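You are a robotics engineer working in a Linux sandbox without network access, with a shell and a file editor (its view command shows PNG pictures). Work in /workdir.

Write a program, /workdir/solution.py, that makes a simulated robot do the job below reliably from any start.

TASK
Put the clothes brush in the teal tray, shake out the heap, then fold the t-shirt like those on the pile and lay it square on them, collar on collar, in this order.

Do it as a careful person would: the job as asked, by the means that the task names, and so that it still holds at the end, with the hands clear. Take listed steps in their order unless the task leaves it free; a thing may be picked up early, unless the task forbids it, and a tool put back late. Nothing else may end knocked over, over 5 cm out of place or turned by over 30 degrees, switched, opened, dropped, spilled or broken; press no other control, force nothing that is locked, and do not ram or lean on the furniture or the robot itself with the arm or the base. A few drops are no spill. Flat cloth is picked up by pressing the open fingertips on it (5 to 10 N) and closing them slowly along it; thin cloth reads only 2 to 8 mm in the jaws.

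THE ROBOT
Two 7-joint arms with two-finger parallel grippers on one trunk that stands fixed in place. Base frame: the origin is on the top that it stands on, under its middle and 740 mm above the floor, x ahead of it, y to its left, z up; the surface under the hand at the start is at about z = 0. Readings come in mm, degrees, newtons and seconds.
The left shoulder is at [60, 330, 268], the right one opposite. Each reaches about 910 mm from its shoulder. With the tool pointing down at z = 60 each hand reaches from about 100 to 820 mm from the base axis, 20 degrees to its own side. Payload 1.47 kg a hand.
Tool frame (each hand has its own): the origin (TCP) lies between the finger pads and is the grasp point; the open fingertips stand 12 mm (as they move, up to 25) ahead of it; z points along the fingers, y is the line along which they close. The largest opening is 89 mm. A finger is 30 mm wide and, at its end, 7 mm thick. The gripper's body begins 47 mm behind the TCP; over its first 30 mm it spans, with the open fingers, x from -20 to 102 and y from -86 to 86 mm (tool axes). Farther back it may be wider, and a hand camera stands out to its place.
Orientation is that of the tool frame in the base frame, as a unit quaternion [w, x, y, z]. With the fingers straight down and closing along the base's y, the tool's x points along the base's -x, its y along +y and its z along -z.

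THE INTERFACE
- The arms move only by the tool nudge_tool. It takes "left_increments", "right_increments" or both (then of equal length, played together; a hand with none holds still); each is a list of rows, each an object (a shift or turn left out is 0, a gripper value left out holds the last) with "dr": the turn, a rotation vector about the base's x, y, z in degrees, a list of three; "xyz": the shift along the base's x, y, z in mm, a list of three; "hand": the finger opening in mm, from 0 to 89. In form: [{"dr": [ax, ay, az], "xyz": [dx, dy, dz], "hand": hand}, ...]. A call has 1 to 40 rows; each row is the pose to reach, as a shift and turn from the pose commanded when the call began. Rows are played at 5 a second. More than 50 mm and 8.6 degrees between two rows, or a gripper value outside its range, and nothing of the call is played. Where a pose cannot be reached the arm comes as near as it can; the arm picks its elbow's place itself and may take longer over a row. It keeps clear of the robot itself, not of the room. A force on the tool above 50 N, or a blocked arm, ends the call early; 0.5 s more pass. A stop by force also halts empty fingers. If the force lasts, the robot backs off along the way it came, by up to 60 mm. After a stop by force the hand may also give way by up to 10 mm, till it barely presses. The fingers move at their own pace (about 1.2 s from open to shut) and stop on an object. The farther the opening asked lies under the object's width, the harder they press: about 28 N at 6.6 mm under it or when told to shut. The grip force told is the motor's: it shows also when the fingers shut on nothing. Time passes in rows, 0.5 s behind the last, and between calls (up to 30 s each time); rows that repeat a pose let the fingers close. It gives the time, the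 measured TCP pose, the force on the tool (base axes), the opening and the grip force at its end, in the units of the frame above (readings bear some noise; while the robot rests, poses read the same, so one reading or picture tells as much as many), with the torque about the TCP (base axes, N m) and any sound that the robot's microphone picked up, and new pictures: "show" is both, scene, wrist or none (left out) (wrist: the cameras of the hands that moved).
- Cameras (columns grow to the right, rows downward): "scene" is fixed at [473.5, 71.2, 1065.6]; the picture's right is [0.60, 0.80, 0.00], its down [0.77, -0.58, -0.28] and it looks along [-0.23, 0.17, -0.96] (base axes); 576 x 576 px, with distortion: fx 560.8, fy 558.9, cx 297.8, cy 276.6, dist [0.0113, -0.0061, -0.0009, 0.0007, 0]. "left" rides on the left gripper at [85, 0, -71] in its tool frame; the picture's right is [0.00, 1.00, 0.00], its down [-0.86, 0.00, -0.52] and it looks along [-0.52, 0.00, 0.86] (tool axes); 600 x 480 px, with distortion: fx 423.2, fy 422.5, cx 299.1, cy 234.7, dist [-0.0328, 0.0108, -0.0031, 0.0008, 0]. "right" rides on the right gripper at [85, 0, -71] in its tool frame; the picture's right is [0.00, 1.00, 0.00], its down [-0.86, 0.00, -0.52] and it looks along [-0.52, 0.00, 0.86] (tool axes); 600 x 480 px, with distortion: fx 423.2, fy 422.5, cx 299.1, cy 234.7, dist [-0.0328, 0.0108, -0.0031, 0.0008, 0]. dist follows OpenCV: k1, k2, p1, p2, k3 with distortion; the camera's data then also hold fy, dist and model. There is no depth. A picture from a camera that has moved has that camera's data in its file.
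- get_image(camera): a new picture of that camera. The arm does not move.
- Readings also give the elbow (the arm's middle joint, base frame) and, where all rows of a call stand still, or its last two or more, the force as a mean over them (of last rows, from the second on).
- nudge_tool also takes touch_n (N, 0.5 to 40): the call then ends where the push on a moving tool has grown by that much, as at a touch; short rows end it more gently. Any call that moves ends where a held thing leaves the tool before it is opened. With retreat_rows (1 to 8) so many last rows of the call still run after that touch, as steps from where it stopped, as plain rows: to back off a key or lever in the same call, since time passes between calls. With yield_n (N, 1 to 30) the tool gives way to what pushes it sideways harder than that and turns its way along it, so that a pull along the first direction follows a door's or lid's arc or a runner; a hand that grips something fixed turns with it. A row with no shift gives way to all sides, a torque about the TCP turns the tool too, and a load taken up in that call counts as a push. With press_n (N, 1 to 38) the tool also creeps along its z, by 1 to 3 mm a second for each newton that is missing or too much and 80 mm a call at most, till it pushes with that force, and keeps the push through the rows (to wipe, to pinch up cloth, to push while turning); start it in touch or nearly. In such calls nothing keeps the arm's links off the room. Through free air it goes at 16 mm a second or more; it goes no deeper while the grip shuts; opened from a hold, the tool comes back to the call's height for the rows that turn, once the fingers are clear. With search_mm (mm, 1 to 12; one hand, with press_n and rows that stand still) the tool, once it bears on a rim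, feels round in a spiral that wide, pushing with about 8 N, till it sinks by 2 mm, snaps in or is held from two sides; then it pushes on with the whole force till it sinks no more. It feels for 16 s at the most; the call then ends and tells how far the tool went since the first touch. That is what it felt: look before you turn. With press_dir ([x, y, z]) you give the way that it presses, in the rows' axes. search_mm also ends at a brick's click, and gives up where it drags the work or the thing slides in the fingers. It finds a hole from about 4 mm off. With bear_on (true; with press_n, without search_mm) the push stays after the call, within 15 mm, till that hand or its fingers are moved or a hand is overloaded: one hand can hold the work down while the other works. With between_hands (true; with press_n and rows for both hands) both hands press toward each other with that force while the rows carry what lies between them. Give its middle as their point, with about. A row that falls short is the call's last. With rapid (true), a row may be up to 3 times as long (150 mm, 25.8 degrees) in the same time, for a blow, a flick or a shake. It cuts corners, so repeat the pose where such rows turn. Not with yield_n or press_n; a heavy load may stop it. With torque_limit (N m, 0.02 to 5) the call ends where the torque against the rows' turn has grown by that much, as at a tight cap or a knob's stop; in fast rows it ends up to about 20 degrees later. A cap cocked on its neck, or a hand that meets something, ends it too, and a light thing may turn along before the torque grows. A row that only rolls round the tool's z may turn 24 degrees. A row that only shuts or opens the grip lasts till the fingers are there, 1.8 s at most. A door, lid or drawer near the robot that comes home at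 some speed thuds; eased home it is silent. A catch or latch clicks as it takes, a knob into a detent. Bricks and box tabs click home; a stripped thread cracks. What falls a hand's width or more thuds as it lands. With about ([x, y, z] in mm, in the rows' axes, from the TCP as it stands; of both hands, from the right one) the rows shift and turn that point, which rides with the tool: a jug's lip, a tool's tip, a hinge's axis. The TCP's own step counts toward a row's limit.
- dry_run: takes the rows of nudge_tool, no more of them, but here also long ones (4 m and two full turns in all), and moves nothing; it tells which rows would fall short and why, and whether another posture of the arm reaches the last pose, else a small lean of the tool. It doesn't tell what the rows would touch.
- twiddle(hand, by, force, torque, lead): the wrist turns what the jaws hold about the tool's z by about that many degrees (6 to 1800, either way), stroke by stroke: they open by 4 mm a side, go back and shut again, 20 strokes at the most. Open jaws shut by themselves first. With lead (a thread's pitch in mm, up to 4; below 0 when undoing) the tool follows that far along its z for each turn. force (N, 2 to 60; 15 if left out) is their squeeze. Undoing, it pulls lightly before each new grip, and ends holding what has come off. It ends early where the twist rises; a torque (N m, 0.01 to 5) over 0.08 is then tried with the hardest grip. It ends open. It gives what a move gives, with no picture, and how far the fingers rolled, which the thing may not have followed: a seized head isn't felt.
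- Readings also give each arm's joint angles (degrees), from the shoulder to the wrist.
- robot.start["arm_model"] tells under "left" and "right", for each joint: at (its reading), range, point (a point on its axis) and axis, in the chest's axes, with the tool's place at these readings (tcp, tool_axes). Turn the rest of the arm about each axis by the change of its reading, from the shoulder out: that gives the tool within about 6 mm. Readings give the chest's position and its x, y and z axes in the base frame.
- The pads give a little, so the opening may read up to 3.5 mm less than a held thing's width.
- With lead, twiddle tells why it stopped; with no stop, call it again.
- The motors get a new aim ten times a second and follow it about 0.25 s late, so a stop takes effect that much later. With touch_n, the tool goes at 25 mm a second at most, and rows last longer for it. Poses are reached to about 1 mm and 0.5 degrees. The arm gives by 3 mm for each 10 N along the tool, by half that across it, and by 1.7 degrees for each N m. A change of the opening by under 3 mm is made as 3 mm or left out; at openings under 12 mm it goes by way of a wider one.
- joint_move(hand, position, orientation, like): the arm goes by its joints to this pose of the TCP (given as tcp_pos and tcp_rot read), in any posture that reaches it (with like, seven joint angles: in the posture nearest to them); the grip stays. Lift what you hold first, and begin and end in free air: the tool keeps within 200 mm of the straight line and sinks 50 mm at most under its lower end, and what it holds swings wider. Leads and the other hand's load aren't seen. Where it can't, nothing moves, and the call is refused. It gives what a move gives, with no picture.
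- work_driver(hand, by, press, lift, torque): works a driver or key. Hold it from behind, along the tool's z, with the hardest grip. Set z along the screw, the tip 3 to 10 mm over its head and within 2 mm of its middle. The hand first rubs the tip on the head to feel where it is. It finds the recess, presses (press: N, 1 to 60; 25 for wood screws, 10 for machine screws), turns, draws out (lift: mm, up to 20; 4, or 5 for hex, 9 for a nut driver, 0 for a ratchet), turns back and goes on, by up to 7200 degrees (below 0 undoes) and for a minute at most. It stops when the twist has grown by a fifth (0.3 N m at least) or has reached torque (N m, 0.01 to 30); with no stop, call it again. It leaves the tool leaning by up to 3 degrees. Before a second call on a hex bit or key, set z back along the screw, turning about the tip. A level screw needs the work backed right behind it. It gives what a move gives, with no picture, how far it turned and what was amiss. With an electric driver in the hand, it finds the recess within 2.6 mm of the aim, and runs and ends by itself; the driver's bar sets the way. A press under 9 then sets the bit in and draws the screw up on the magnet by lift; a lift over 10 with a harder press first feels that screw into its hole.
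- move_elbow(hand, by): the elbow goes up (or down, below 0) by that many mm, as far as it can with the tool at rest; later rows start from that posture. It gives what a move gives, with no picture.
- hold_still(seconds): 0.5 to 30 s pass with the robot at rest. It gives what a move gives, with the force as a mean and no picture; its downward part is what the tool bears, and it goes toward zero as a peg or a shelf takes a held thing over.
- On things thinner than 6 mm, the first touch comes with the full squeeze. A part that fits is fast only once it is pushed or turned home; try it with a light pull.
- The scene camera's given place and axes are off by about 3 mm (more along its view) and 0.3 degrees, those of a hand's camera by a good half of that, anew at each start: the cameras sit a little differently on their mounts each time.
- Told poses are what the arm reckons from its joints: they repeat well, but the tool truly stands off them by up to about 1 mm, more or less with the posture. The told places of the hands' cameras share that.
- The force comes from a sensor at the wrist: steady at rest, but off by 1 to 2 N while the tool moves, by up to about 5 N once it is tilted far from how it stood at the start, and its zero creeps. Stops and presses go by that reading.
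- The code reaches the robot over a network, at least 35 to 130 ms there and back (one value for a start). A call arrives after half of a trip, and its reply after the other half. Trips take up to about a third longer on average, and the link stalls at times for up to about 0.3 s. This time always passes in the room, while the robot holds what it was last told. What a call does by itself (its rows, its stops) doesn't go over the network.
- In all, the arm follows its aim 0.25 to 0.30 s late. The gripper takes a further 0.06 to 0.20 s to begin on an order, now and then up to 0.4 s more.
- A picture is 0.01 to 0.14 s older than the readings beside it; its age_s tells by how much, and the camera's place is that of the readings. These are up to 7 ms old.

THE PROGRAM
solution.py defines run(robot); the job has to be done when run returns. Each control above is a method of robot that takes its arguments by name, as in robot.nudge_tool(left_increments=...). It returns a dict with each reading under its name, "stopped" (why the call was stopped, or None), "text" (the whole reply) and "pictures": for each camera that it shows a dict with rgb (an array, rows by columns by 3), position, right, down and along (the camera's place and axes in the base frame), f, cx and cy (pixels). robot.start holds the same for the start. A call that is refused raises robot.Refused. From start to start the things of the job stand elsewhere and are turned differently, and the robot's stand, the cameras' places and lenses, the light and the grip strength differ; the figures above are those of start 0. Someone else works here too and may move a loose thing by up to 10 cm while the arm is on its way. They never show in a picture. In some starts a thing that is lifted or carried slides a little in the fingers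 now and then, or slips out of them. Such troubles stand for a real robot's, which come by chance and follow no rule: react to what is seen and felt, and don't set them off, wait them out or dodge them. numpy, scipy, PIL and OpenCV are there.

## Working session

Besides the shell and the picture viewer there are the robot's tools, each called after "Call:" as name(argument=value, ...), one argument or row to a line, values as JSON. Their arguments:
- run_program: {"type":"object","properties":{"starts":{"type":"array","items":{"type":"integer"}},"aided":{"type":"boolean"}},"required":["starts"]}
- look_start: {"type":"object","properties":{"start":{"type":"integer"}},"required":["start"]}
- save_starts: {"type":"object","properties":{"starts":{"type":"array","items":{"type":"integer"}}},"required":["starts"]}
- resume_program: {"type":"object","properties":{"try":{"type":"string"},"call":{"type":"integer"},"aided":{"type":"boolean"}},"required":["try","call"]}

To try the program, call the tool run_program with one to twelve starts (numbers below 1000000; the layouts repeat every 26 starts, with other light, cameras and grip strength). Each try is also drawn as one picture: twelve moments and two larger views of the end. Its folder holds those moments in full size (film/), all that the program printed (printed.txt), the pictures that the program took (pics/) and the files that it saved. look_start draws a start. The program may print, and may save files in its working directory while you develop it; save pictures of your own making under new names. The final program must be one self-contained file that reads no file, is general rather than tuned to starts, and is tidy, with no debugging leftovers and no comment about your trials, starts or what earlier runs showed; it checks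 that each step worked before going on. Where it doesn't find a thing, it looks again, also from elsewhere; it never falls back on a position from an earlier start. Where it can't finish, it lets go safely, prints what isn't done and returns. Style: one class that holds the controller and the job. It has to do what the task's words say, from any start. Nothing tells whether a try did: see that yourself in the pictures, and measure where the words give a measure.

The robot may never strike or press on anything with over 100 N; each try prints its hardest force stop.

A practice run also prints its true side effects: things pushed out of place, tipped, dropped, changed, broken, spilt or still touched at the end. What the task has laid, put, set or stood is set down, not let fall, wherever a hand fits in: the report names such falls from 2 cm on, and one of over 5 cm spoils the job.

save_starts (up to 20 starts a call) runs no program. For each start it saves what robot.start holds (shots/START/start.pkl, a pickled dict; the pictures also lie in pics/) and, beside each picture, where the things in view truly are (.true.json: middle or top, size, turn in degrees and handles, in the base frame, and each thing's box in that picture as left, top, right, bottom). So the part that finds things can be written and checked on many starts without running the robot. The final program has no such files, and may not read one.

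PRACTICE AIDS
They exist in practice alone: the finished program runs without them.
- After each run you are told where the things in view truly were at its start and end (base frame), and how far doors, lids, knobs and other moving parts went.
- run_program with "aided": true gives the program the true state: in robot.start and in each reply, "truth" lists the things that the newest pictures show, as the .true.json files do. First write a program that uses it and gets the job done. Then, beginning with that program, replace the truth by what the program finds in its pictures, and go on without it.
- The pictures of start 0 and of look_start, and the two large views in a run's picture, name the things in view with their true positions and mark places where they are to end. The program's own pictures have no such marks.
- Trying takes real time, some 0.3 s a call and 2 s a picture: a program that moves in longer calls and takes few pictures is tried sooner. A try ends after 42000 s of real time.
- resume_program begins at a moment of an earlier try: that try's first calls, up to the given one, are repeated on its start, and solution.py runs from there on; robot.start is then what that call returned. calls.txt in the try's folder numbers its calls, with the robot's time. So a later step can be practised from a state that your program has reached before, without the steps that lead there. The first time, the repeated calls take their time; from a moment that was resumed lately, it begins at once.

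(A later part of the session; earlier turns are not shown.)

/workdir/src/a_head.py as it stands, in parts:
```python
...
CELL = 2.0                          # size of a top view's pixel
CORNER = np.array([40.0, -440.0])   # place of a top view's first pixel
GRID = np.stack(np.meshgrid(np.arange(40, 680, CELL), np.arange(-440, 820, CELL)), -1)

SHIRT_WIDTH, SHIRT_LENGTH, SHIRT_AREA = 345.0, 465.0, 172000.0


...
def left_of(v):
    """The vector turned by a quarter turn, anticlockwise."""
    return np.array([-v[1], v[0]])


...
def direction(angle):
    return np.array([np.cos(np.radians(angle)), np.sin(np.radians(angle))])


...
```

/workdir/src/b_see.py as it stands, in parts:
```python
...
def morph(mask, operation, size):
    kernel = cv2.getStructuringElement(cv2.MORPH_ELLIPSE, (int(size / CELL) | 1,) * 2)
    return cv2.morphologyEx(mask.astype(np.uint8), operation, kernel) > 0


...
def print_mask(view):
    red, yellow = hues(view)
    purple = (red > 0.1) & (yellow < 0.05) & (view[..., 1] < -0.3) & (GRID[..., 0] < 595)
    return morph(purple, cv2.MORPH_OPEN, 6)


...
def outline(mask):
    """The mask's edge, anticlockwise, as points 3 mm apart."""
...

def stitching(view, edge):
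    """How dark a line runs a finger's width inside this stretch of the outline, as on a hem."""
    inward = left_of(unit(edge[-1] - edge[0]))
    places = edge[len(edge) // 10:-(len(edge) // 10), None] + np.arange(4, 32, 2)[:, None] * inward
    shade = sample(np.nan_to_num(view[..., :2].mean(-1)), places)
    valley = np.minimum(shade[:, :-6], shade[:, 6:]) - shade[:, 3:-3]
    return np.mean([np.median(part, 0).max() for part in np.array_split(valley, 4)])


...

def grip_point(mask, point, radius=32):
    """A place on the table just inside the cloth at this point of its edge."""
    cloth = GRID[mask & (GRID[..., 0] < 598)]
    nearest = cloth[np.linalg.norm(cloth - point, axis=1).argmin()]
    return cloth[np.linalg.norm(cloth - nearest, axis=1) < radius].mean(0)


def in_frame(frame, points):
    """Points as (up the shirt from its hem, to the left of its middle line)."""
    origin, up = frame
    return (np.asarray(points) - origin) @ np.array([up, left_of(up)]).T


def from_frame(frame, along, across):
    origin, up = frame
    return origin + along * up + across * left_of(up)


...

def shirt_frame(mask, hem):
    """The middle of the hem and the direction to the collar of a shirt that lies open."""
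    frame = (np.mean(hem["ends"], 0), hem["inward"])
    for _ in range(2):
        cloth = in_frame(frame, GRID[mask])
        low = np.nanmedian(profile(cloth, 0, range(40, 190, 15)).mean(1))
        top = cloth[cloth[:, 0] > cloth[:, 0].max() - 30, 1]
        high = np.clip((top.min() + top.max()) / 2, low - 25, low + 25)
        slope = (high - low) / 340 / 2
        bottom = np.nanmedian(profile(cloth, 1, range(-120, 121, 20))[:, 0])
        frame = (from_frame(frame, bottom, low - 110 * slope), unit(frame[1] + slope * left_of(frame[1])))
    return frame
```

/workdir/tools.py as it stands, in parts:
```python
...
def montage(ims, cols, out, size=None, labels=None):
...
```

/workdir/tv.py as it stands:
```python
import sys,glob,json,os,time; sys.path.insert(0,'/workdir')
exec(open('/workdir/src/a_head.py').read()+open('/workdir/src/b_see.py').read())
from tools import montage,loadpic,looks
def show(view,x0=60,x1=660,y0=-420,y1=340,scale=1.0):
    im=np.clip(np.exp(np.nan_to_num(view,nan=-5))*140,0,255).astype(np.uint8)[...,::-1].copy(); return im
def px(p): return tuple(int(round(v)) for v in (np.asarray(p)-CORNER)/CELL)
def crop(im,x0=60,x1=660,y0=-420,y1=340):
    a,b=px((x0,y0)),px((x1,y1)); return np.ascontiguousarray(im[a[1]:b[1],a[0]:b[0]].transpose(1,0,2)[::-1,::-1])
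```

View /workdir/tmp/m1.png

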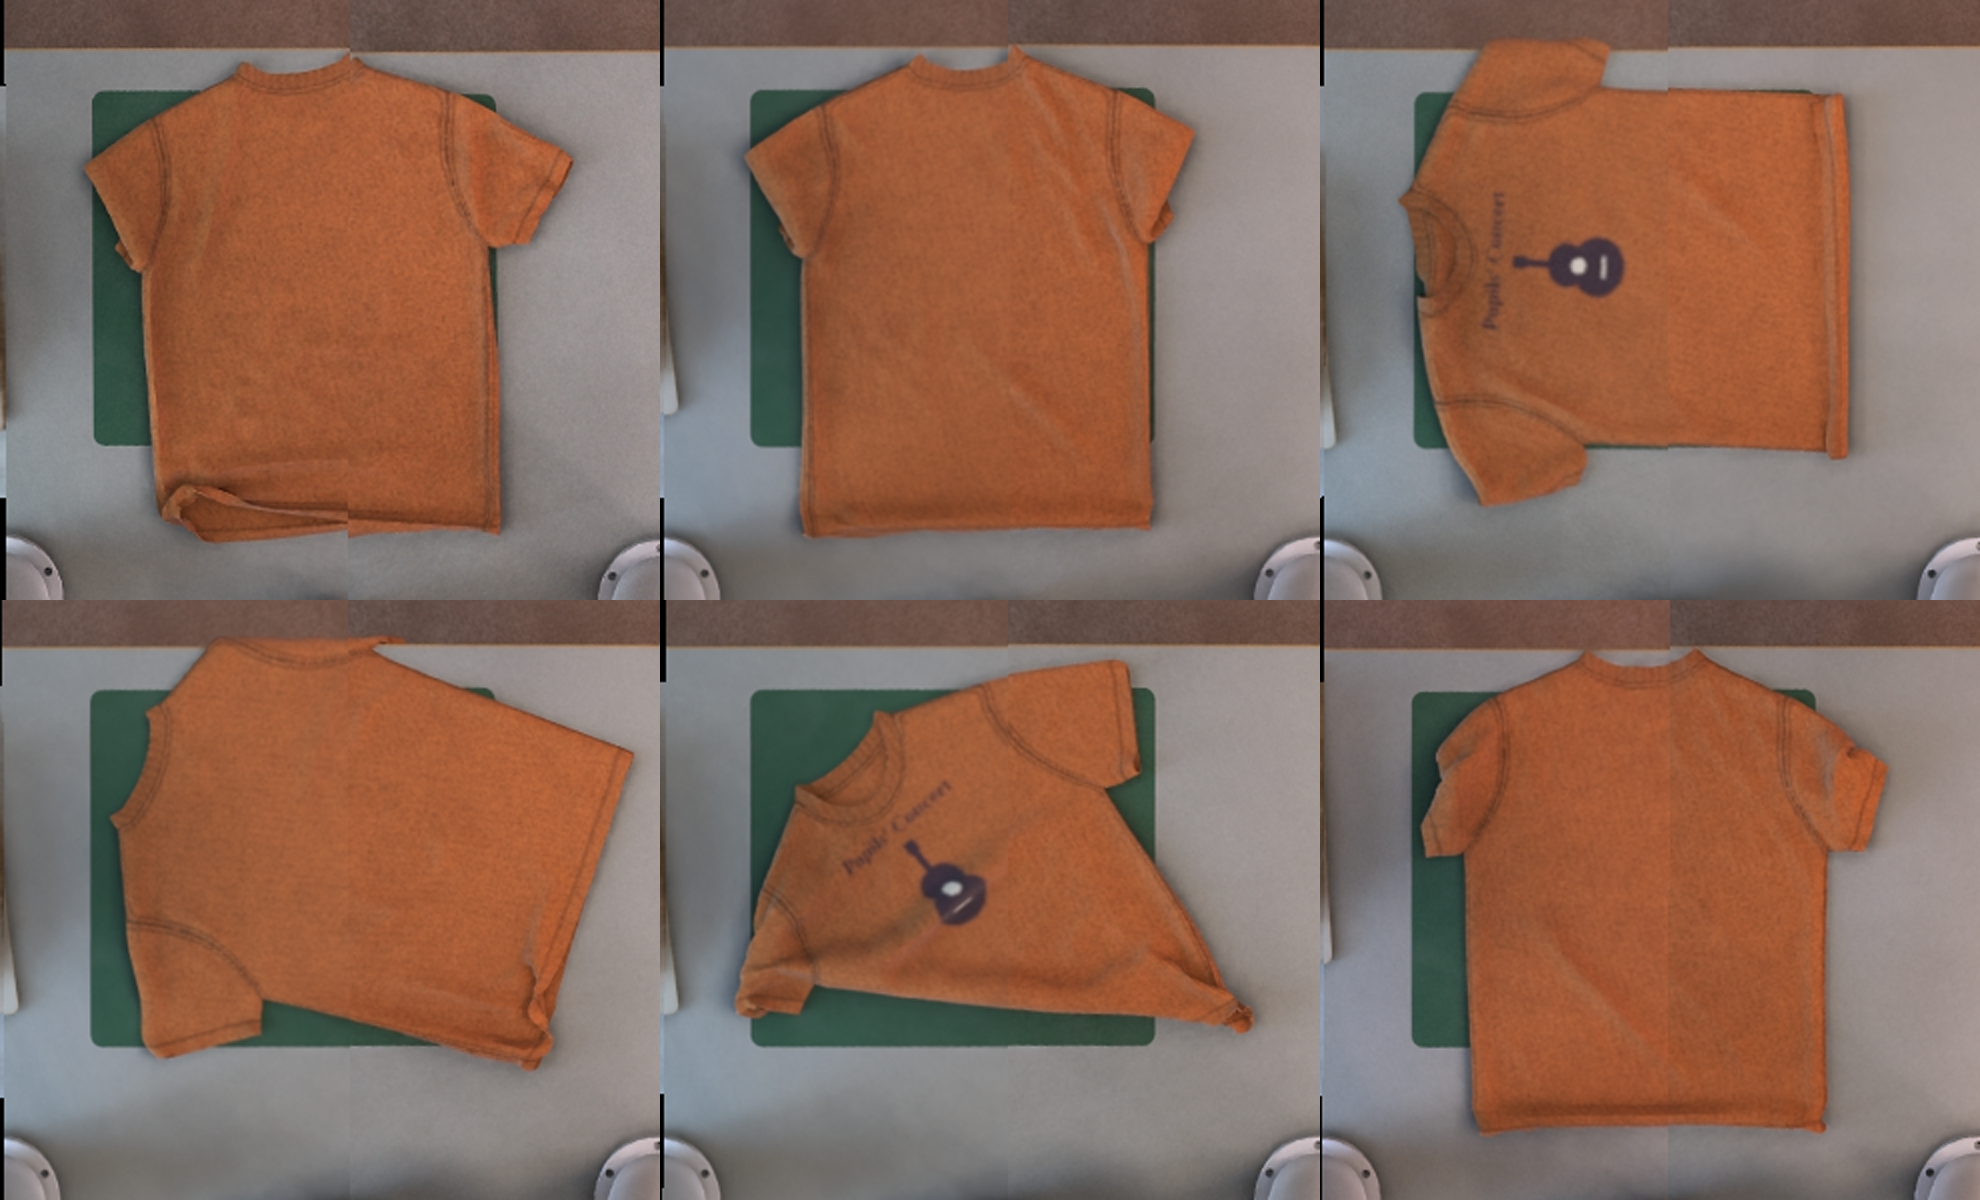

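```bash
cd /workdir && cat > tfit.py <<'E'
from tv import *
import pickle,re
HALF=np.array([(0,172),(282,176),(268,208),(360,270),(435,149),(470,68),(482,56),(465,25)],float)
SHIRT=np.vstack([HALF,HALF[::-1]*(1,-1)])
GUITAR=np.array([(272,-20),(272,20),(300,29),(340,20),(345,4),(382,4),(382,-4),(345,-4),(340,-20),(300,-29)],float)
def match_shirt(view,mask):
    step=3; cell=step*CELL
    table=(GRID[...,0]<598)
    rim=morph(mask,cv2.MORPH_GRADIENT,6)&table
    layers=[mask*1.0,~mask&table,rim,print_mask(view)&mask]
    layers=[cv2.blur(l.astype(np.float32),(step,step))[::step,::step] for l in layers]
    best=(-np.inf,)
    for angle in range(0,360,3):
        frame=(-270*direction(angle),direction(angle))
        def drawn(points,thickness=-1):
            cells=np.array([from_frame(frame,*p) for p in points])/cell+60
            return cv2.drawContours(np.zeros((121,121),np.float32),[np.round(cells).astype(np.int32)],0,1,thickness)
        whole=drawn(SHIRT); body=drawn(np.clip(SHIRT,(0,-172),(500,172)))
        weights=[whole,-0.1*whole-0.2*body,cv2.GaussianBlur(drawn(SHIRT,1),(0,0),1.2)*18,drawn(GUITAR)*12]
        score=sum(cv2.filter2D(l,-1,w,borderType=cv2.BORDER_CONSTANT) for l,w in zip(layers,weights))
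        i,j=np.unravel_index(score.argmax(),score.shape)
        if score[i,j]>best[0]: best=(score[i,j],(GRID[i*step,j*step]+frame[0],frame[1]))
    frame=best[1]
    cells=(np.array([from_frame(frame,*p) for p in SHIRT])-CORNER)/CELL
    whole=cv2.fillPoly(np.zeros(mask.shape,np.uint8),[np.round(cells).astype(np.int32)],1)>0
    local=in_frame(frame,GRID)
    body=whole&(abs(local[...,1])<172)&table
    spill=(mask&table&~morph(whole,cv2.MORPH_DILATE,24)).sum()/mask.sum()
    return frame,mask[body].mean(),spill,cells
if __name__=='__main__':
    ims=[];lab=[]
    for d in sys.argv[2:]:
        for f in sorted(glob.glob(d+'/v*.pkl'))[1:]:
            v=pickle.load(open(f,'rb'))
            if v['what']!='state': continue
            view=v['view'].astype(np.float32); t=time.time()
            frame,cover,spill,cells=match_shirt(view,v['mask']); t=time.time()-t
            im=show(view); cv2.polylines(im,[np.round(cells).astype(np.int32)],True,(255,255,0),1)
            ims.append(cv2.resize(crop(im,y0=-400,y1=330),None,fx=.85,fy=.85,interpolation=cv2.INTER_AREA)); lab.append('%s %s c%.2f s%.2f'%(d.split('start')[-1],f[-6:-4],cover,spill))
    print(t); montage(ims,6,sys.argv[1],labels=lab)
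E
python3 tfit.py tmp/m1.png runs/008_start*
```

```text
1.1718389987945557
```

View /workdir/tmp/m1.png

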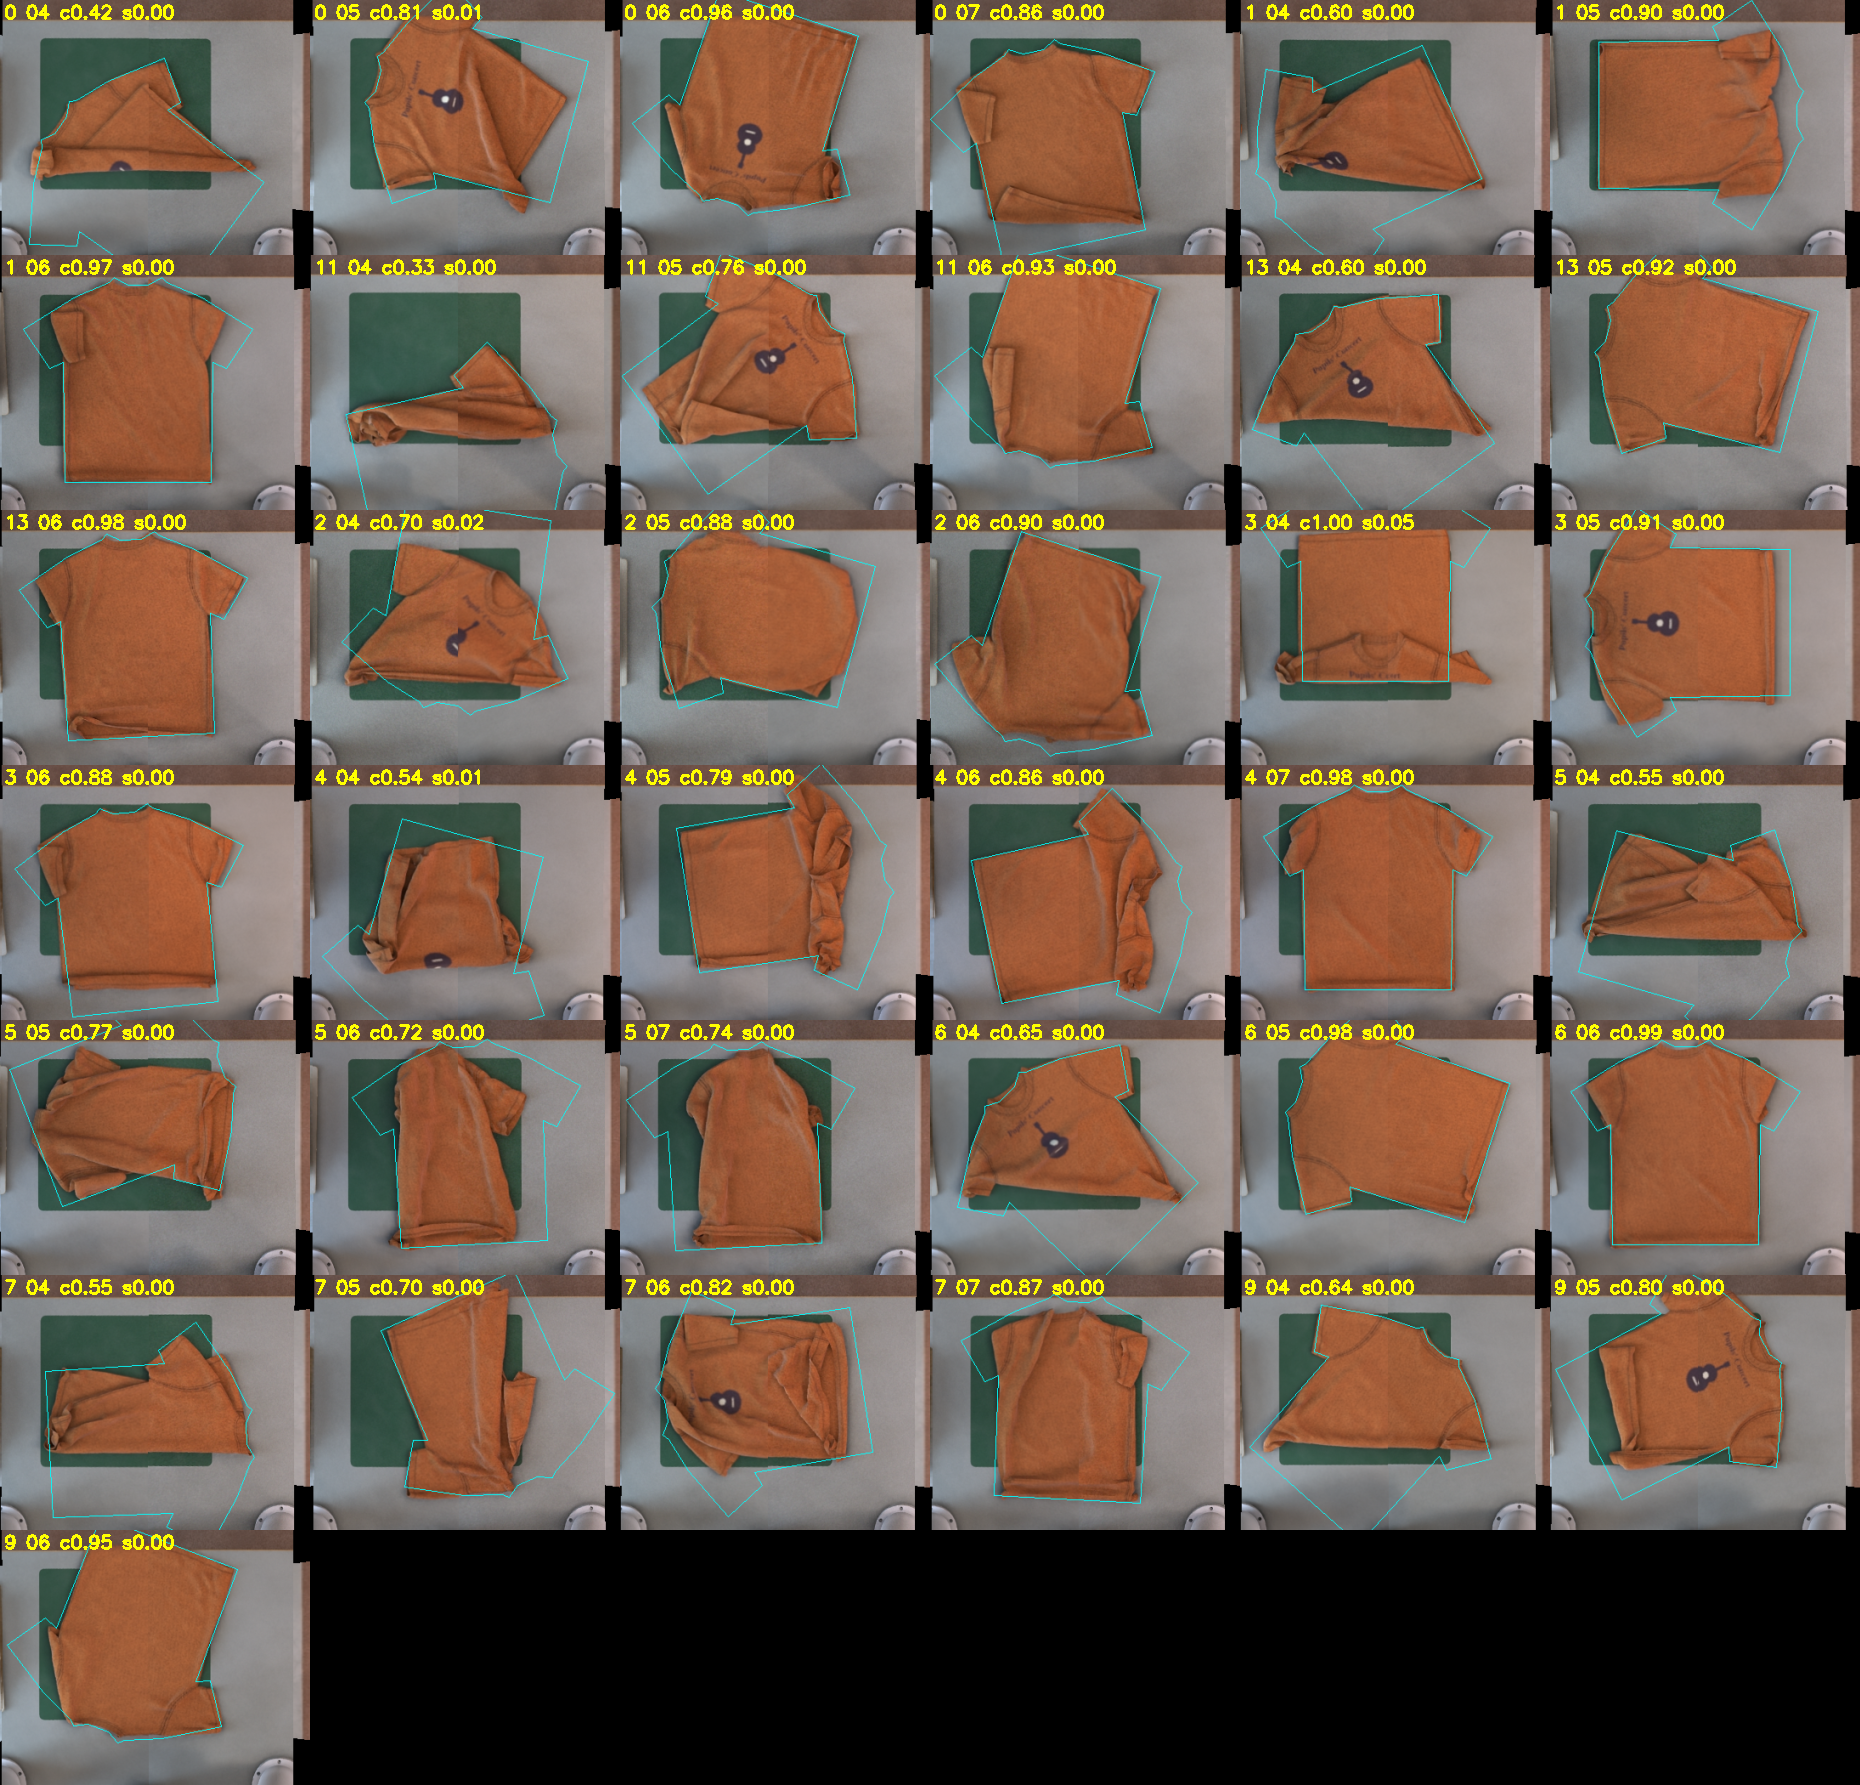

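```bash
cd /workdir && python3 - <<'E'
import glob,re
for s in (0,1,2,3,4,5,6,7,9,11,13,10):
    L=[l for l in open(f'runs/008_start{s}/log.txt') if l.startswith('#')]
    out=[]
    prev=None
    for l in L:
        m=re.match(r'#(\d+) (\d+)/(\d+) (\w+)',l); n,t,w,what=int(m[1]),int(m[2]),int(m[3]),m[4]
        if what=='pinched' and prev: 
            out.append(f'{n}:{t-prev[1]}s/{w-prev[2]}(F'+','.join(re.findall(r'Fz(-?[\d.]+)',prev[3]))+')')
        prev=(n,t,w,l)
    print(s,' '.join(out))
E
grep -v '^left\|^right\|^chest\|^#\|^ t:' runs/008_start*/text.txt | cut -d: -f2- | sed 's/[0-9.]\+/N/g' | sort | uniq -c | sort -rn | head -20; cat runs/008_start6/calls.txt | awk '{printf "%s:%s ", $1,$2}'
```

```text
0 17:4s/252(F0.1,10.4) 20:5s/295(F9.2,-0.4) 23:5s/212(F-0.2,3.1) 35:9s/421(F3.1,8.5) 43:6s/267(F2.8,6.6) 50:7s/232(F4.1,2.3) 56:4s/160(F7.0,3.0) 61:5s/192(F7.2,2.8) 66:6s/271(F8.8,4.9) 71:5s/155(F6.9,4.3) 76:4s/110(F4.7,4.6) 82:4s/102(F2.8,3.7)
1 17:4s/280(F0.0,13.6) 20:4s/197(F7.8,-0.4) 23:9s/272(F-1.2,4.5) 38:6s/198(F4.3,7.2) 44:6s/219(F3.9,3.7) 50:8s/331(F9.1,5.7) 54:8s/409(F5.1,9.4) 59:6s/263(F6.6,4.9) 64:4s/180(F3.5,5.5)
2 20:7s/550(F-0.2,16.1) 23:9s/290(F3.5,-0.2) 26:5s/201(F-0.3,8.9) 37:9s/354(F3.6,11.8) 44:9s/358(F4.0,3.7)
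3 17:4s/400(F-0.1,22.3) 20:5s/264(F4.5,-0.3) 23:4s/183(F0.1,4.1) 35:10s/371(F8.6,2.9) 41:6s/204(F4.5,4.4) 47:5s/195(F7.1,5.5) 52:4s/220(F6.2,6.3) 57:4s/167(F6.7,5.1) 61:4s/201(F3.6,9.0) 65:5s/289(F6.1,2.6) 71:6s/182(F5.0,4.6)
4 17:4s/230(F-0.1,5.6) 20:5s/311(F8.6,-0.2) 23:5s/231(F-0.4,3.0) 33:7s/273(F2.9,8.3) 41:10s/466(F4.6,7.4) 47:6s/190(F3.7,2.9) 53:8s/324(F6.4,4.1) 60:4s/210(F5.9,7.4) 66:9s/267(F4.6,7.5) 70:10s/236(F2.8,5.8) 75:4s/98(F3.1,3.5) 81:6s/74(F4.3,6.3)
5 24:4s/241(F-0.1,11.2) 27:9s/414(F7.9,-0.1) 30:8s/291(F-0.1,6.8) 41:10s/359(F11.2,4.2) 48:9s/309(F5.5,5.7) 54:5s/206(F8.0,7.3) 61:8s/412(F9.3,9.8) 67:4s/173(F7.2,6.5) 72:4s/209(F5.7,8.1) 76:3s/138(F8.2,6.9) 80:5s/154(F9.6,4.5) 86:4s/117(F4.1,2.7)
6 17:4s/366(F0.1,15.9) 20:7s/347(F2.8,-0.5) 23:5s/201(F-0.3,2.5) 34:10s/364(F3.0,8.9) 41:9s/371(F3.8,2.5) 48:4s/186(F6.6,7.0) 52:3s/162(F5.0,3.9) 56:7s/283(F3.4,3.1) 64:5s/212(F4.6,4.3)
7 22:8s/554(F0.1,10.0) 25:8s/364(F7.7,-0.6) 28:6s/195(F-0.1,4.8) 38:9s/410(F3.3,9.1) 44:9s/343(F5.1,4.6) 51:10s/360(F5.8,7.1)
9 17:4s/203(F0.1,5.6) 20:8s/314(F3.8,-0.4) 23:5s/177(F-0.4,3.7) 36:9s/354(F8.4,3.9) 43:9s/354(F2.5,3.8) 50:8s/307(F8.9,4.1) 56:8s/379(F6.0,3.2)
11 17:4s/352(F-0.1,16.6) 20:5s/272(F8.9,-0.2) 23:5s/196(F-0.4,3.0) 36:9s/402(F7.2,6.6) 45:9s/380(F2.9,6.7) 51:7s/415(F7.4,2.8) 59:8s/273(F5.0,3.1) 65:5s/252(F4.4,2.7) 69:9s/263(F4.4,4.9) 74:5s/121(F7.9,0.0) 79:5s/129(F4.6,5.8)
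13 17:5s/382(F0.0,15.1) 20:9s/414(F3.7,-0.8) 23:9s/278(F-0.3,4.4) 35:10s/338(F3.4,8.0) 42:6s/183(F9.1,4.6) 49:6s/259(F7.7,6.6) 53:6s/242(F5.5,10.6) 58:6s/144(F8.3,5.7) 65:5s/236(F2.9,5.6)
10 
     36  taken
      4 stopped in row N (left hand): the force on the tool changed by as much as was asked; the commanded pose now lies on the row's line, as far along as the tool got
1:4.2 2:6.5 3:8.2 4:10.1 5:12.5 6:13.8 7:15.6 8:17.2 9:18.4 10:20.2 11:22.1 12:24.1 13:25.7 14:28.1 15:30.3 16:34.0 17:38.1 18:44.8 19:48.7 20:56.5 21:64.1 22:68.0 23:73.2 24:76.3 25:77.1 26:78.1 27:78.9 28:79.7 29:80.5 30:87.4 31:89.2 32:92.7 33:97.3 34:106.8 35:107.7 36:108.5 37:115.3 38:117.3 39:120.7 40:124.0 41:133.4 42:134.2 43:135.1 44:142.9 45:144.7 46:148.1 47:152.0 48:156.2 49:158.1 50:160.5 51:163.7 52:167.4 53:169.0 54:171.5 55:175.2 56:181.6 57:184.3 58:186.7 59:189.0 60:192.0 61:192.8 62:193.7 63:194.5 64:198.8 65:198.9 66:199.0 67:202.6 68:202.7 69:202.8 70:206.5 71:206.6 72:206.7 73:209.3 74:211.5 75:213.4 
```

```bash
cd /workdir && cp -r src src_v1 && python3 - <<'E'
import re
s=open('src/b_see.py').read()
a=s.index('def stitching'); b=s.index('def grip_point')
s=s[:a]+s[b:]
a=s.index('def shirt_frame')
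s=s[:a]+'''def table_edge(view):
    """How far ahead the table ends."""
    bare = np.nan_to_num(view[..., 2], nan=-9) > -0.4
    ends = GRID[0, -1 - bare[:, ::-1].argmax(1), 0]
    return np.median(ends[bare.any(1) & (ends > 560) & (ends < 650)])


def creases(view, mask):
    """The strength of dark lines, seams and folds, on the cloth."""
    shade = cv2.GaussianBlur(np.nan_to_num(view[..., :2].mean(-1)), (0, 0), 0.8)
    valleys = cv2.morphologyEx(shade, cv2.MORPH_BLACKHAT, np.ones((7, 7), np.uint8))
    return valleys * morph(mask & ~morph(print_mask(view), cv2.MORPH_DILATE, 12), cv2.MORPH_ERODE, 12)


def match_shirt(view, mask):
    """The frame in which a flat shirt best explains the cloth's outline, seams and print."""
    step, table = 3, GRID[..., 0] < 598
    clues = [mask, ~mask * (0.5 + 0.5 * table), morph(mask, cv2.MORPH_GRADIENT, 6) & table,
             print_mask(view) & mask, np.clip(creases(view, mask) - 0.05, 0, 0.1)]
    clues = [cv2.blur(clue.astype(np.float32), (step, step))[:400:step, ::step] for clue in clues]

    def drawn(frame, lines, blur=0.0):
        image = np.zeros((121, 121), np.float32)
        lines = [np.round(16 * (from_frame(frame, *line.T) / (step * CELL) + 60)).astype(np.int32) for line in lines]
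        if blur:
            return cv2.GaussianBlur(cv2.polylines(image, lines, False, 1, shift=4), (0, 0), blur)
        return cv2.fillPoly(image, lines, 1, shift=4)

    def fit(angle):
        frame = (-270 * direction(angle), direction(angle))
        whole, body = drawn(frame, [SHIRT]), drawn(frame, [np.clip(SHIRT, (0, -172), (500, 172))])
        weights = [whole, -0.1 * whole - 0.2 * body, 18 * drawn(frame, [SHIRT], 1.2),
                   25 * drawn(frame, [PRINT]), 120 * drawn(frame, SEAMS, 1.0)]
        score = sum(cv2.filter2D(clue, -1, weight, borderType=cv2.BORDER_CONSTANT)
                    for clue, weight in zip(clues, weights))
        row, column = np.unravel_index(score.argmax(), score.shape)
        return score.max(), angle, (GRID[row * step, column * step] + frame[0], frame[1])

    rough = sorted(map(fit, range(0, 360, 6)), key=lambda found: -found[0])[:3]
    return max((fit(found[1] + k) for found in rough for k in (-3, -1.5, 0, 1.5, 3)), key=lambda found: found[0])[2]


def misfit(mask, frame, line):
    """How far the cloth's outline lies from this line of the flat shirt's, nearly everywhere."""
    points = from_frame(frame, *np.vstack([np.linspace(a, b, int(np.linalg.norm(b - a) / 8) + 2)
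                                           for a, b in zip(line, line[1:])]).T)
    edge = outline(mask)
    gaps = np.linalg.norm(points[:, None] - edge, axis=-1).min(1)
    return np.percentile(gaps, 90)
'''
s=s.replace('''    return origin + along * up + across * left_of(up)''','''    return origin + np.multiply.outer(along, up) + np.multiply.outer(across, left_of(up))''')
open('src/b_see.py','w').write(s)
h=open('src/a_head.py').read()
h=h.replace('''SHIRT_WIDTH, SHIRT_LENGTH, SHIRT_AREA = 345.0, 465.0, 172000.0
''','''# The flat shirt, as (up from the hem, to the left of its middle line).
HEM_CORNER, ARMPIT, CUFF, SHOULDER_END = np.array([(0, 172), (282, 176), (360, 270), (435, 149.0)])
MIRROR = np.array([1, -1])
HALF = np.array([(0, 0), HEM_CORNER, ARMPIT, (268, 208), CUFF, SHOULDER_END, (470, 68), (482, 56), (465, 25)])
SHIRT = np.vstack([HALF, HALF[::-1] * MIRROR])
PRINT = np.array([(272, -20), (272, 20), (300, 29), (340, 20), (382, 0), (340, -20), (300, -29)])
SEAMS = [np.array(seam) * (1, side) for side in (1, -1) for seam in (
    [(18, 0), (18, 165)], [ARMPIT, (320, 150), (370, 143), SHOULDER_END], [(465, 72), (450, 45), (446, 0)])]
SHIRT_LENGTH, SHIRT_AREA = 482.0, 172000.0
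''')
open('src/a_head.py','w').write(h)
E
cat > tfit.py <<'E'
from tv import *
import pickle,re
ims=[];lab=[]
for d in sys.argv[2:]:
    for f in sorted(glob.glob(d+'/v*.pkl'))[1:]:
        v=pickle.load(open(f,'rb'))
        if v['what']!='state': continue
        view=v['view'].astype(np.float32); t=time.time(); mask=v['mask']
        frame=match_shirt(view,mask); t=time.time()-t
        im=show(view); cv2.polylines(im,[np.array([px(p) for p in from_frame(frame,*SHIRT.T)],np.int32)],True,(255,255,0),1)
        name='%s %s'%(d.split('start')[-1],f[-6:-4])
        hem=[misfit(mask,frame,np.array([(50,172),(0,172),(0,0)])*m) for m in (1,MIRROR)]
        sho=[misfit(mask,frame,np.array([(420,173),SHOULDER_END,(455,103)])*m) for m in (1,MIRROR)]
        sid=[misfit(mask,frame,np.array([(20,172),(260,176)])*m) for m in (1,MIRROR)]
        cuf=[misfit(mask,frame,np.array([(330,250),CUFF,(378,241)])*m) for m in (1,MIRROR)]
        L=in_frame(frame,GRID); body=(abs(L[...,1])<135)&(L[...,0]>30)&(L[...,0]<430); low=(abs(L[...,1])<172)&(L[...,0]>0)&(L[...,0]<80)
        c=creases(view,mask)
        print('%-6s'%name,'hem %3.0f %3.0f  sho %3.0f %3.0f  side %3.0f %3.0f cuff %3.0f %3.0f'%(*hem,*sho,*sid,*cuf),'crease %.3f %.3f'%((c[body]>0.15).mean(),(c[low]>0.2).mean()),'E',table_edge(view),'%.1fs'%t)
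        ims.append(cv2.resize(crop(im,y0=-400,y1=330),None,fx=.85,fy=.85,interpolation=cv2.INTER_AREA)); lab.append(name)
montage(ims,6,sys.argv[1],labels=lab)
E
python3 tfit.py tmp/m1.png runs/008_start*
```

```text
0 04   hem 301 146  sho  37   5  side 282  10 cuff 158  12 crease 0.021 0.001 E 610.0 0.6s
0 05   hem  74  87  sho   2  15  side  17  78 cuff  27  84 crease 0.019 0.001 E 610.0 0.7s
0 06   hem   3  49  sho  20  43  side   3  13 cuff  25  91 crease 0.006 0.002 E 608.0 0.7s
0 07   hem  97  53  sho   9   8  side  60   5 cuff  90   6 crease 0.020 0.006 E 610.0 0.6s
1 04   hem   4  29  sho 185  37  side  92  35 cuff 237  41 crease 0.022 0.012 E 606.0 0.6s
1 05   hem   3   2  sho  28  20  side   3  17 cuff  79  84 crease 0.009 0.001 E 606.0 0.6s
1 06   hem   5   6  sho   5  11  side   2  10 cuff  71  73 crease 0.005 0.001 E 606.0 0.7s
11 04  hem  74 256  sho   7 206  side   7 258 cuff   7 316 crease 0.021 0.037 E 612.0 0.7s
11 05  hem  58 124  sho   8   2  side  58 114 cuff  36   9 crease 0.033 0.012 E 612.0 0.6s
11 06  hem   5  51  sho  12  63  side   5  15 cuff  11 123 crease 0.006 0.000 E 610.0 0.6s
13 04  hem 243 121  sho   5   5  side 219  11 cuff  26   6 crease 0.007 0.003 E 606.0 0.6s
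13 05  hem  26  21  sho   8   8  side   4  12 cuff  11  97 crease 0.010 0.031 E 606.0 0.6s
13 06  hem  19   6  sho   6   6  side   2   7 cuff  47  13 crease 0.007 0.056 E 606.0 0.6s
2 04   hem  89 235  sho   3  17  side  50 209 cuff  11  59 crease 0.030 0.011 E 608.0 0.6s
2 05   hem  54  60  sho  16  28  side  40  30 cuff  31 101 crease 0.001 0.001 E 608.0 0.6s
2 06   hem  43  14  sho  23  13  side  30  13 cuff  12  48 crease 0.007 0.002 E 608.0 0.6s
3 04   hem  18  21  sho 104  96  side  17  20 cuff  94 100 crease 0.013 0.011 E 608.0 0.6s
3 05   hem  37  45  sho  10   6  side   6   4 cuff  32  47 crease 0.005 0.002 E 608.0 0.6s
3 06   hem  65  50  sho   5   3  side  28   6 cuff  64  25 crease 0.015 0.004 E 608.0 0.6s
4 04   hem  31 102  sho 124 143  side  14  92 cuff  64 152 crease 0.030 0.009 E 608.0 0.7s
4 05   hem  14  12  sho  46 100  side  11   8 cuff  52  70 crease 0.033 0.015 E 608.0 0.7s
4 06   hem   7   3  sho  29  75  side   5   5 cuff  15  68 crease 0.028 0.000 E 608.0 0.6s
4 07   hem   4   8  sho   4   6  side   3   7 cuff  67  28 crease 0.000 0.000 E 608.0 0.6s
5 04   hem  26  81  sho   6 182  side  21 147 cuff  33 266 crease 0.029 0.028 E 608.0 0.7s
5 05   hem  47  11  sho  59  36  side  95  10 cuff 124  65 crease 0.027 0.039 E 608.0 0.6s
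5 06   hem  54   5  sho  90  45  side  92  26 cuff 182  57 crease 0.020 0.061 E 608.0 0.6s
5 07   hem  48   4  sho  73  54  side  81   6 cuff 148  98 crease 0.012 0.025 E 608.0 0.6s
6 04   hem 209  67  sho   5   3  side 187  48 cuff  33  18 crease 0.010 0.005 E 612.0 0.6s
6 05   hem   9   4  sho   9  15  side   7   4 cuff   5  94 crease 0.000 0.017 E 610.0 0.6s
6 06   hem   6   4  sho   8   5  side   4   8 cuff  43  64 crease 0.000 0.000 E 610.0 0.6s
7 04   hem  43 160  sho   5  98  side  29 156 cuff  51 212 crease 0.026 0.044 E 606.0 0.6s
7 05   hem  36  22  sho 139   8  side  85  14 cuff 186  16 crease 0.018 0.001 E 604.0 0.6s
7 06   hem  64  49  sho  42   3  side  34  26 cuff  98  63 crease 0.038 0.006 E 604.0 0.6s
7 07   hem  38   4  sho  34  35  side  35   3 cuff 113  66 crease 0.006 0.016 E 604.0 0.6s
9 04   hem 117 227  sho   4   3  side   9 198 cuff   5  25 crease 0.000 0.010 E 610.0 0.6s
9 05   hem 114  78  sho  20   6  side  76  64 cuff  62  12 crease 0.020 0.004 E 608.0 0.6s
9 06   hem  13  62  sho  12  42  side  11  29 cuff   8  97 crease 0.000 0.000 E 610.0 0.7s
```

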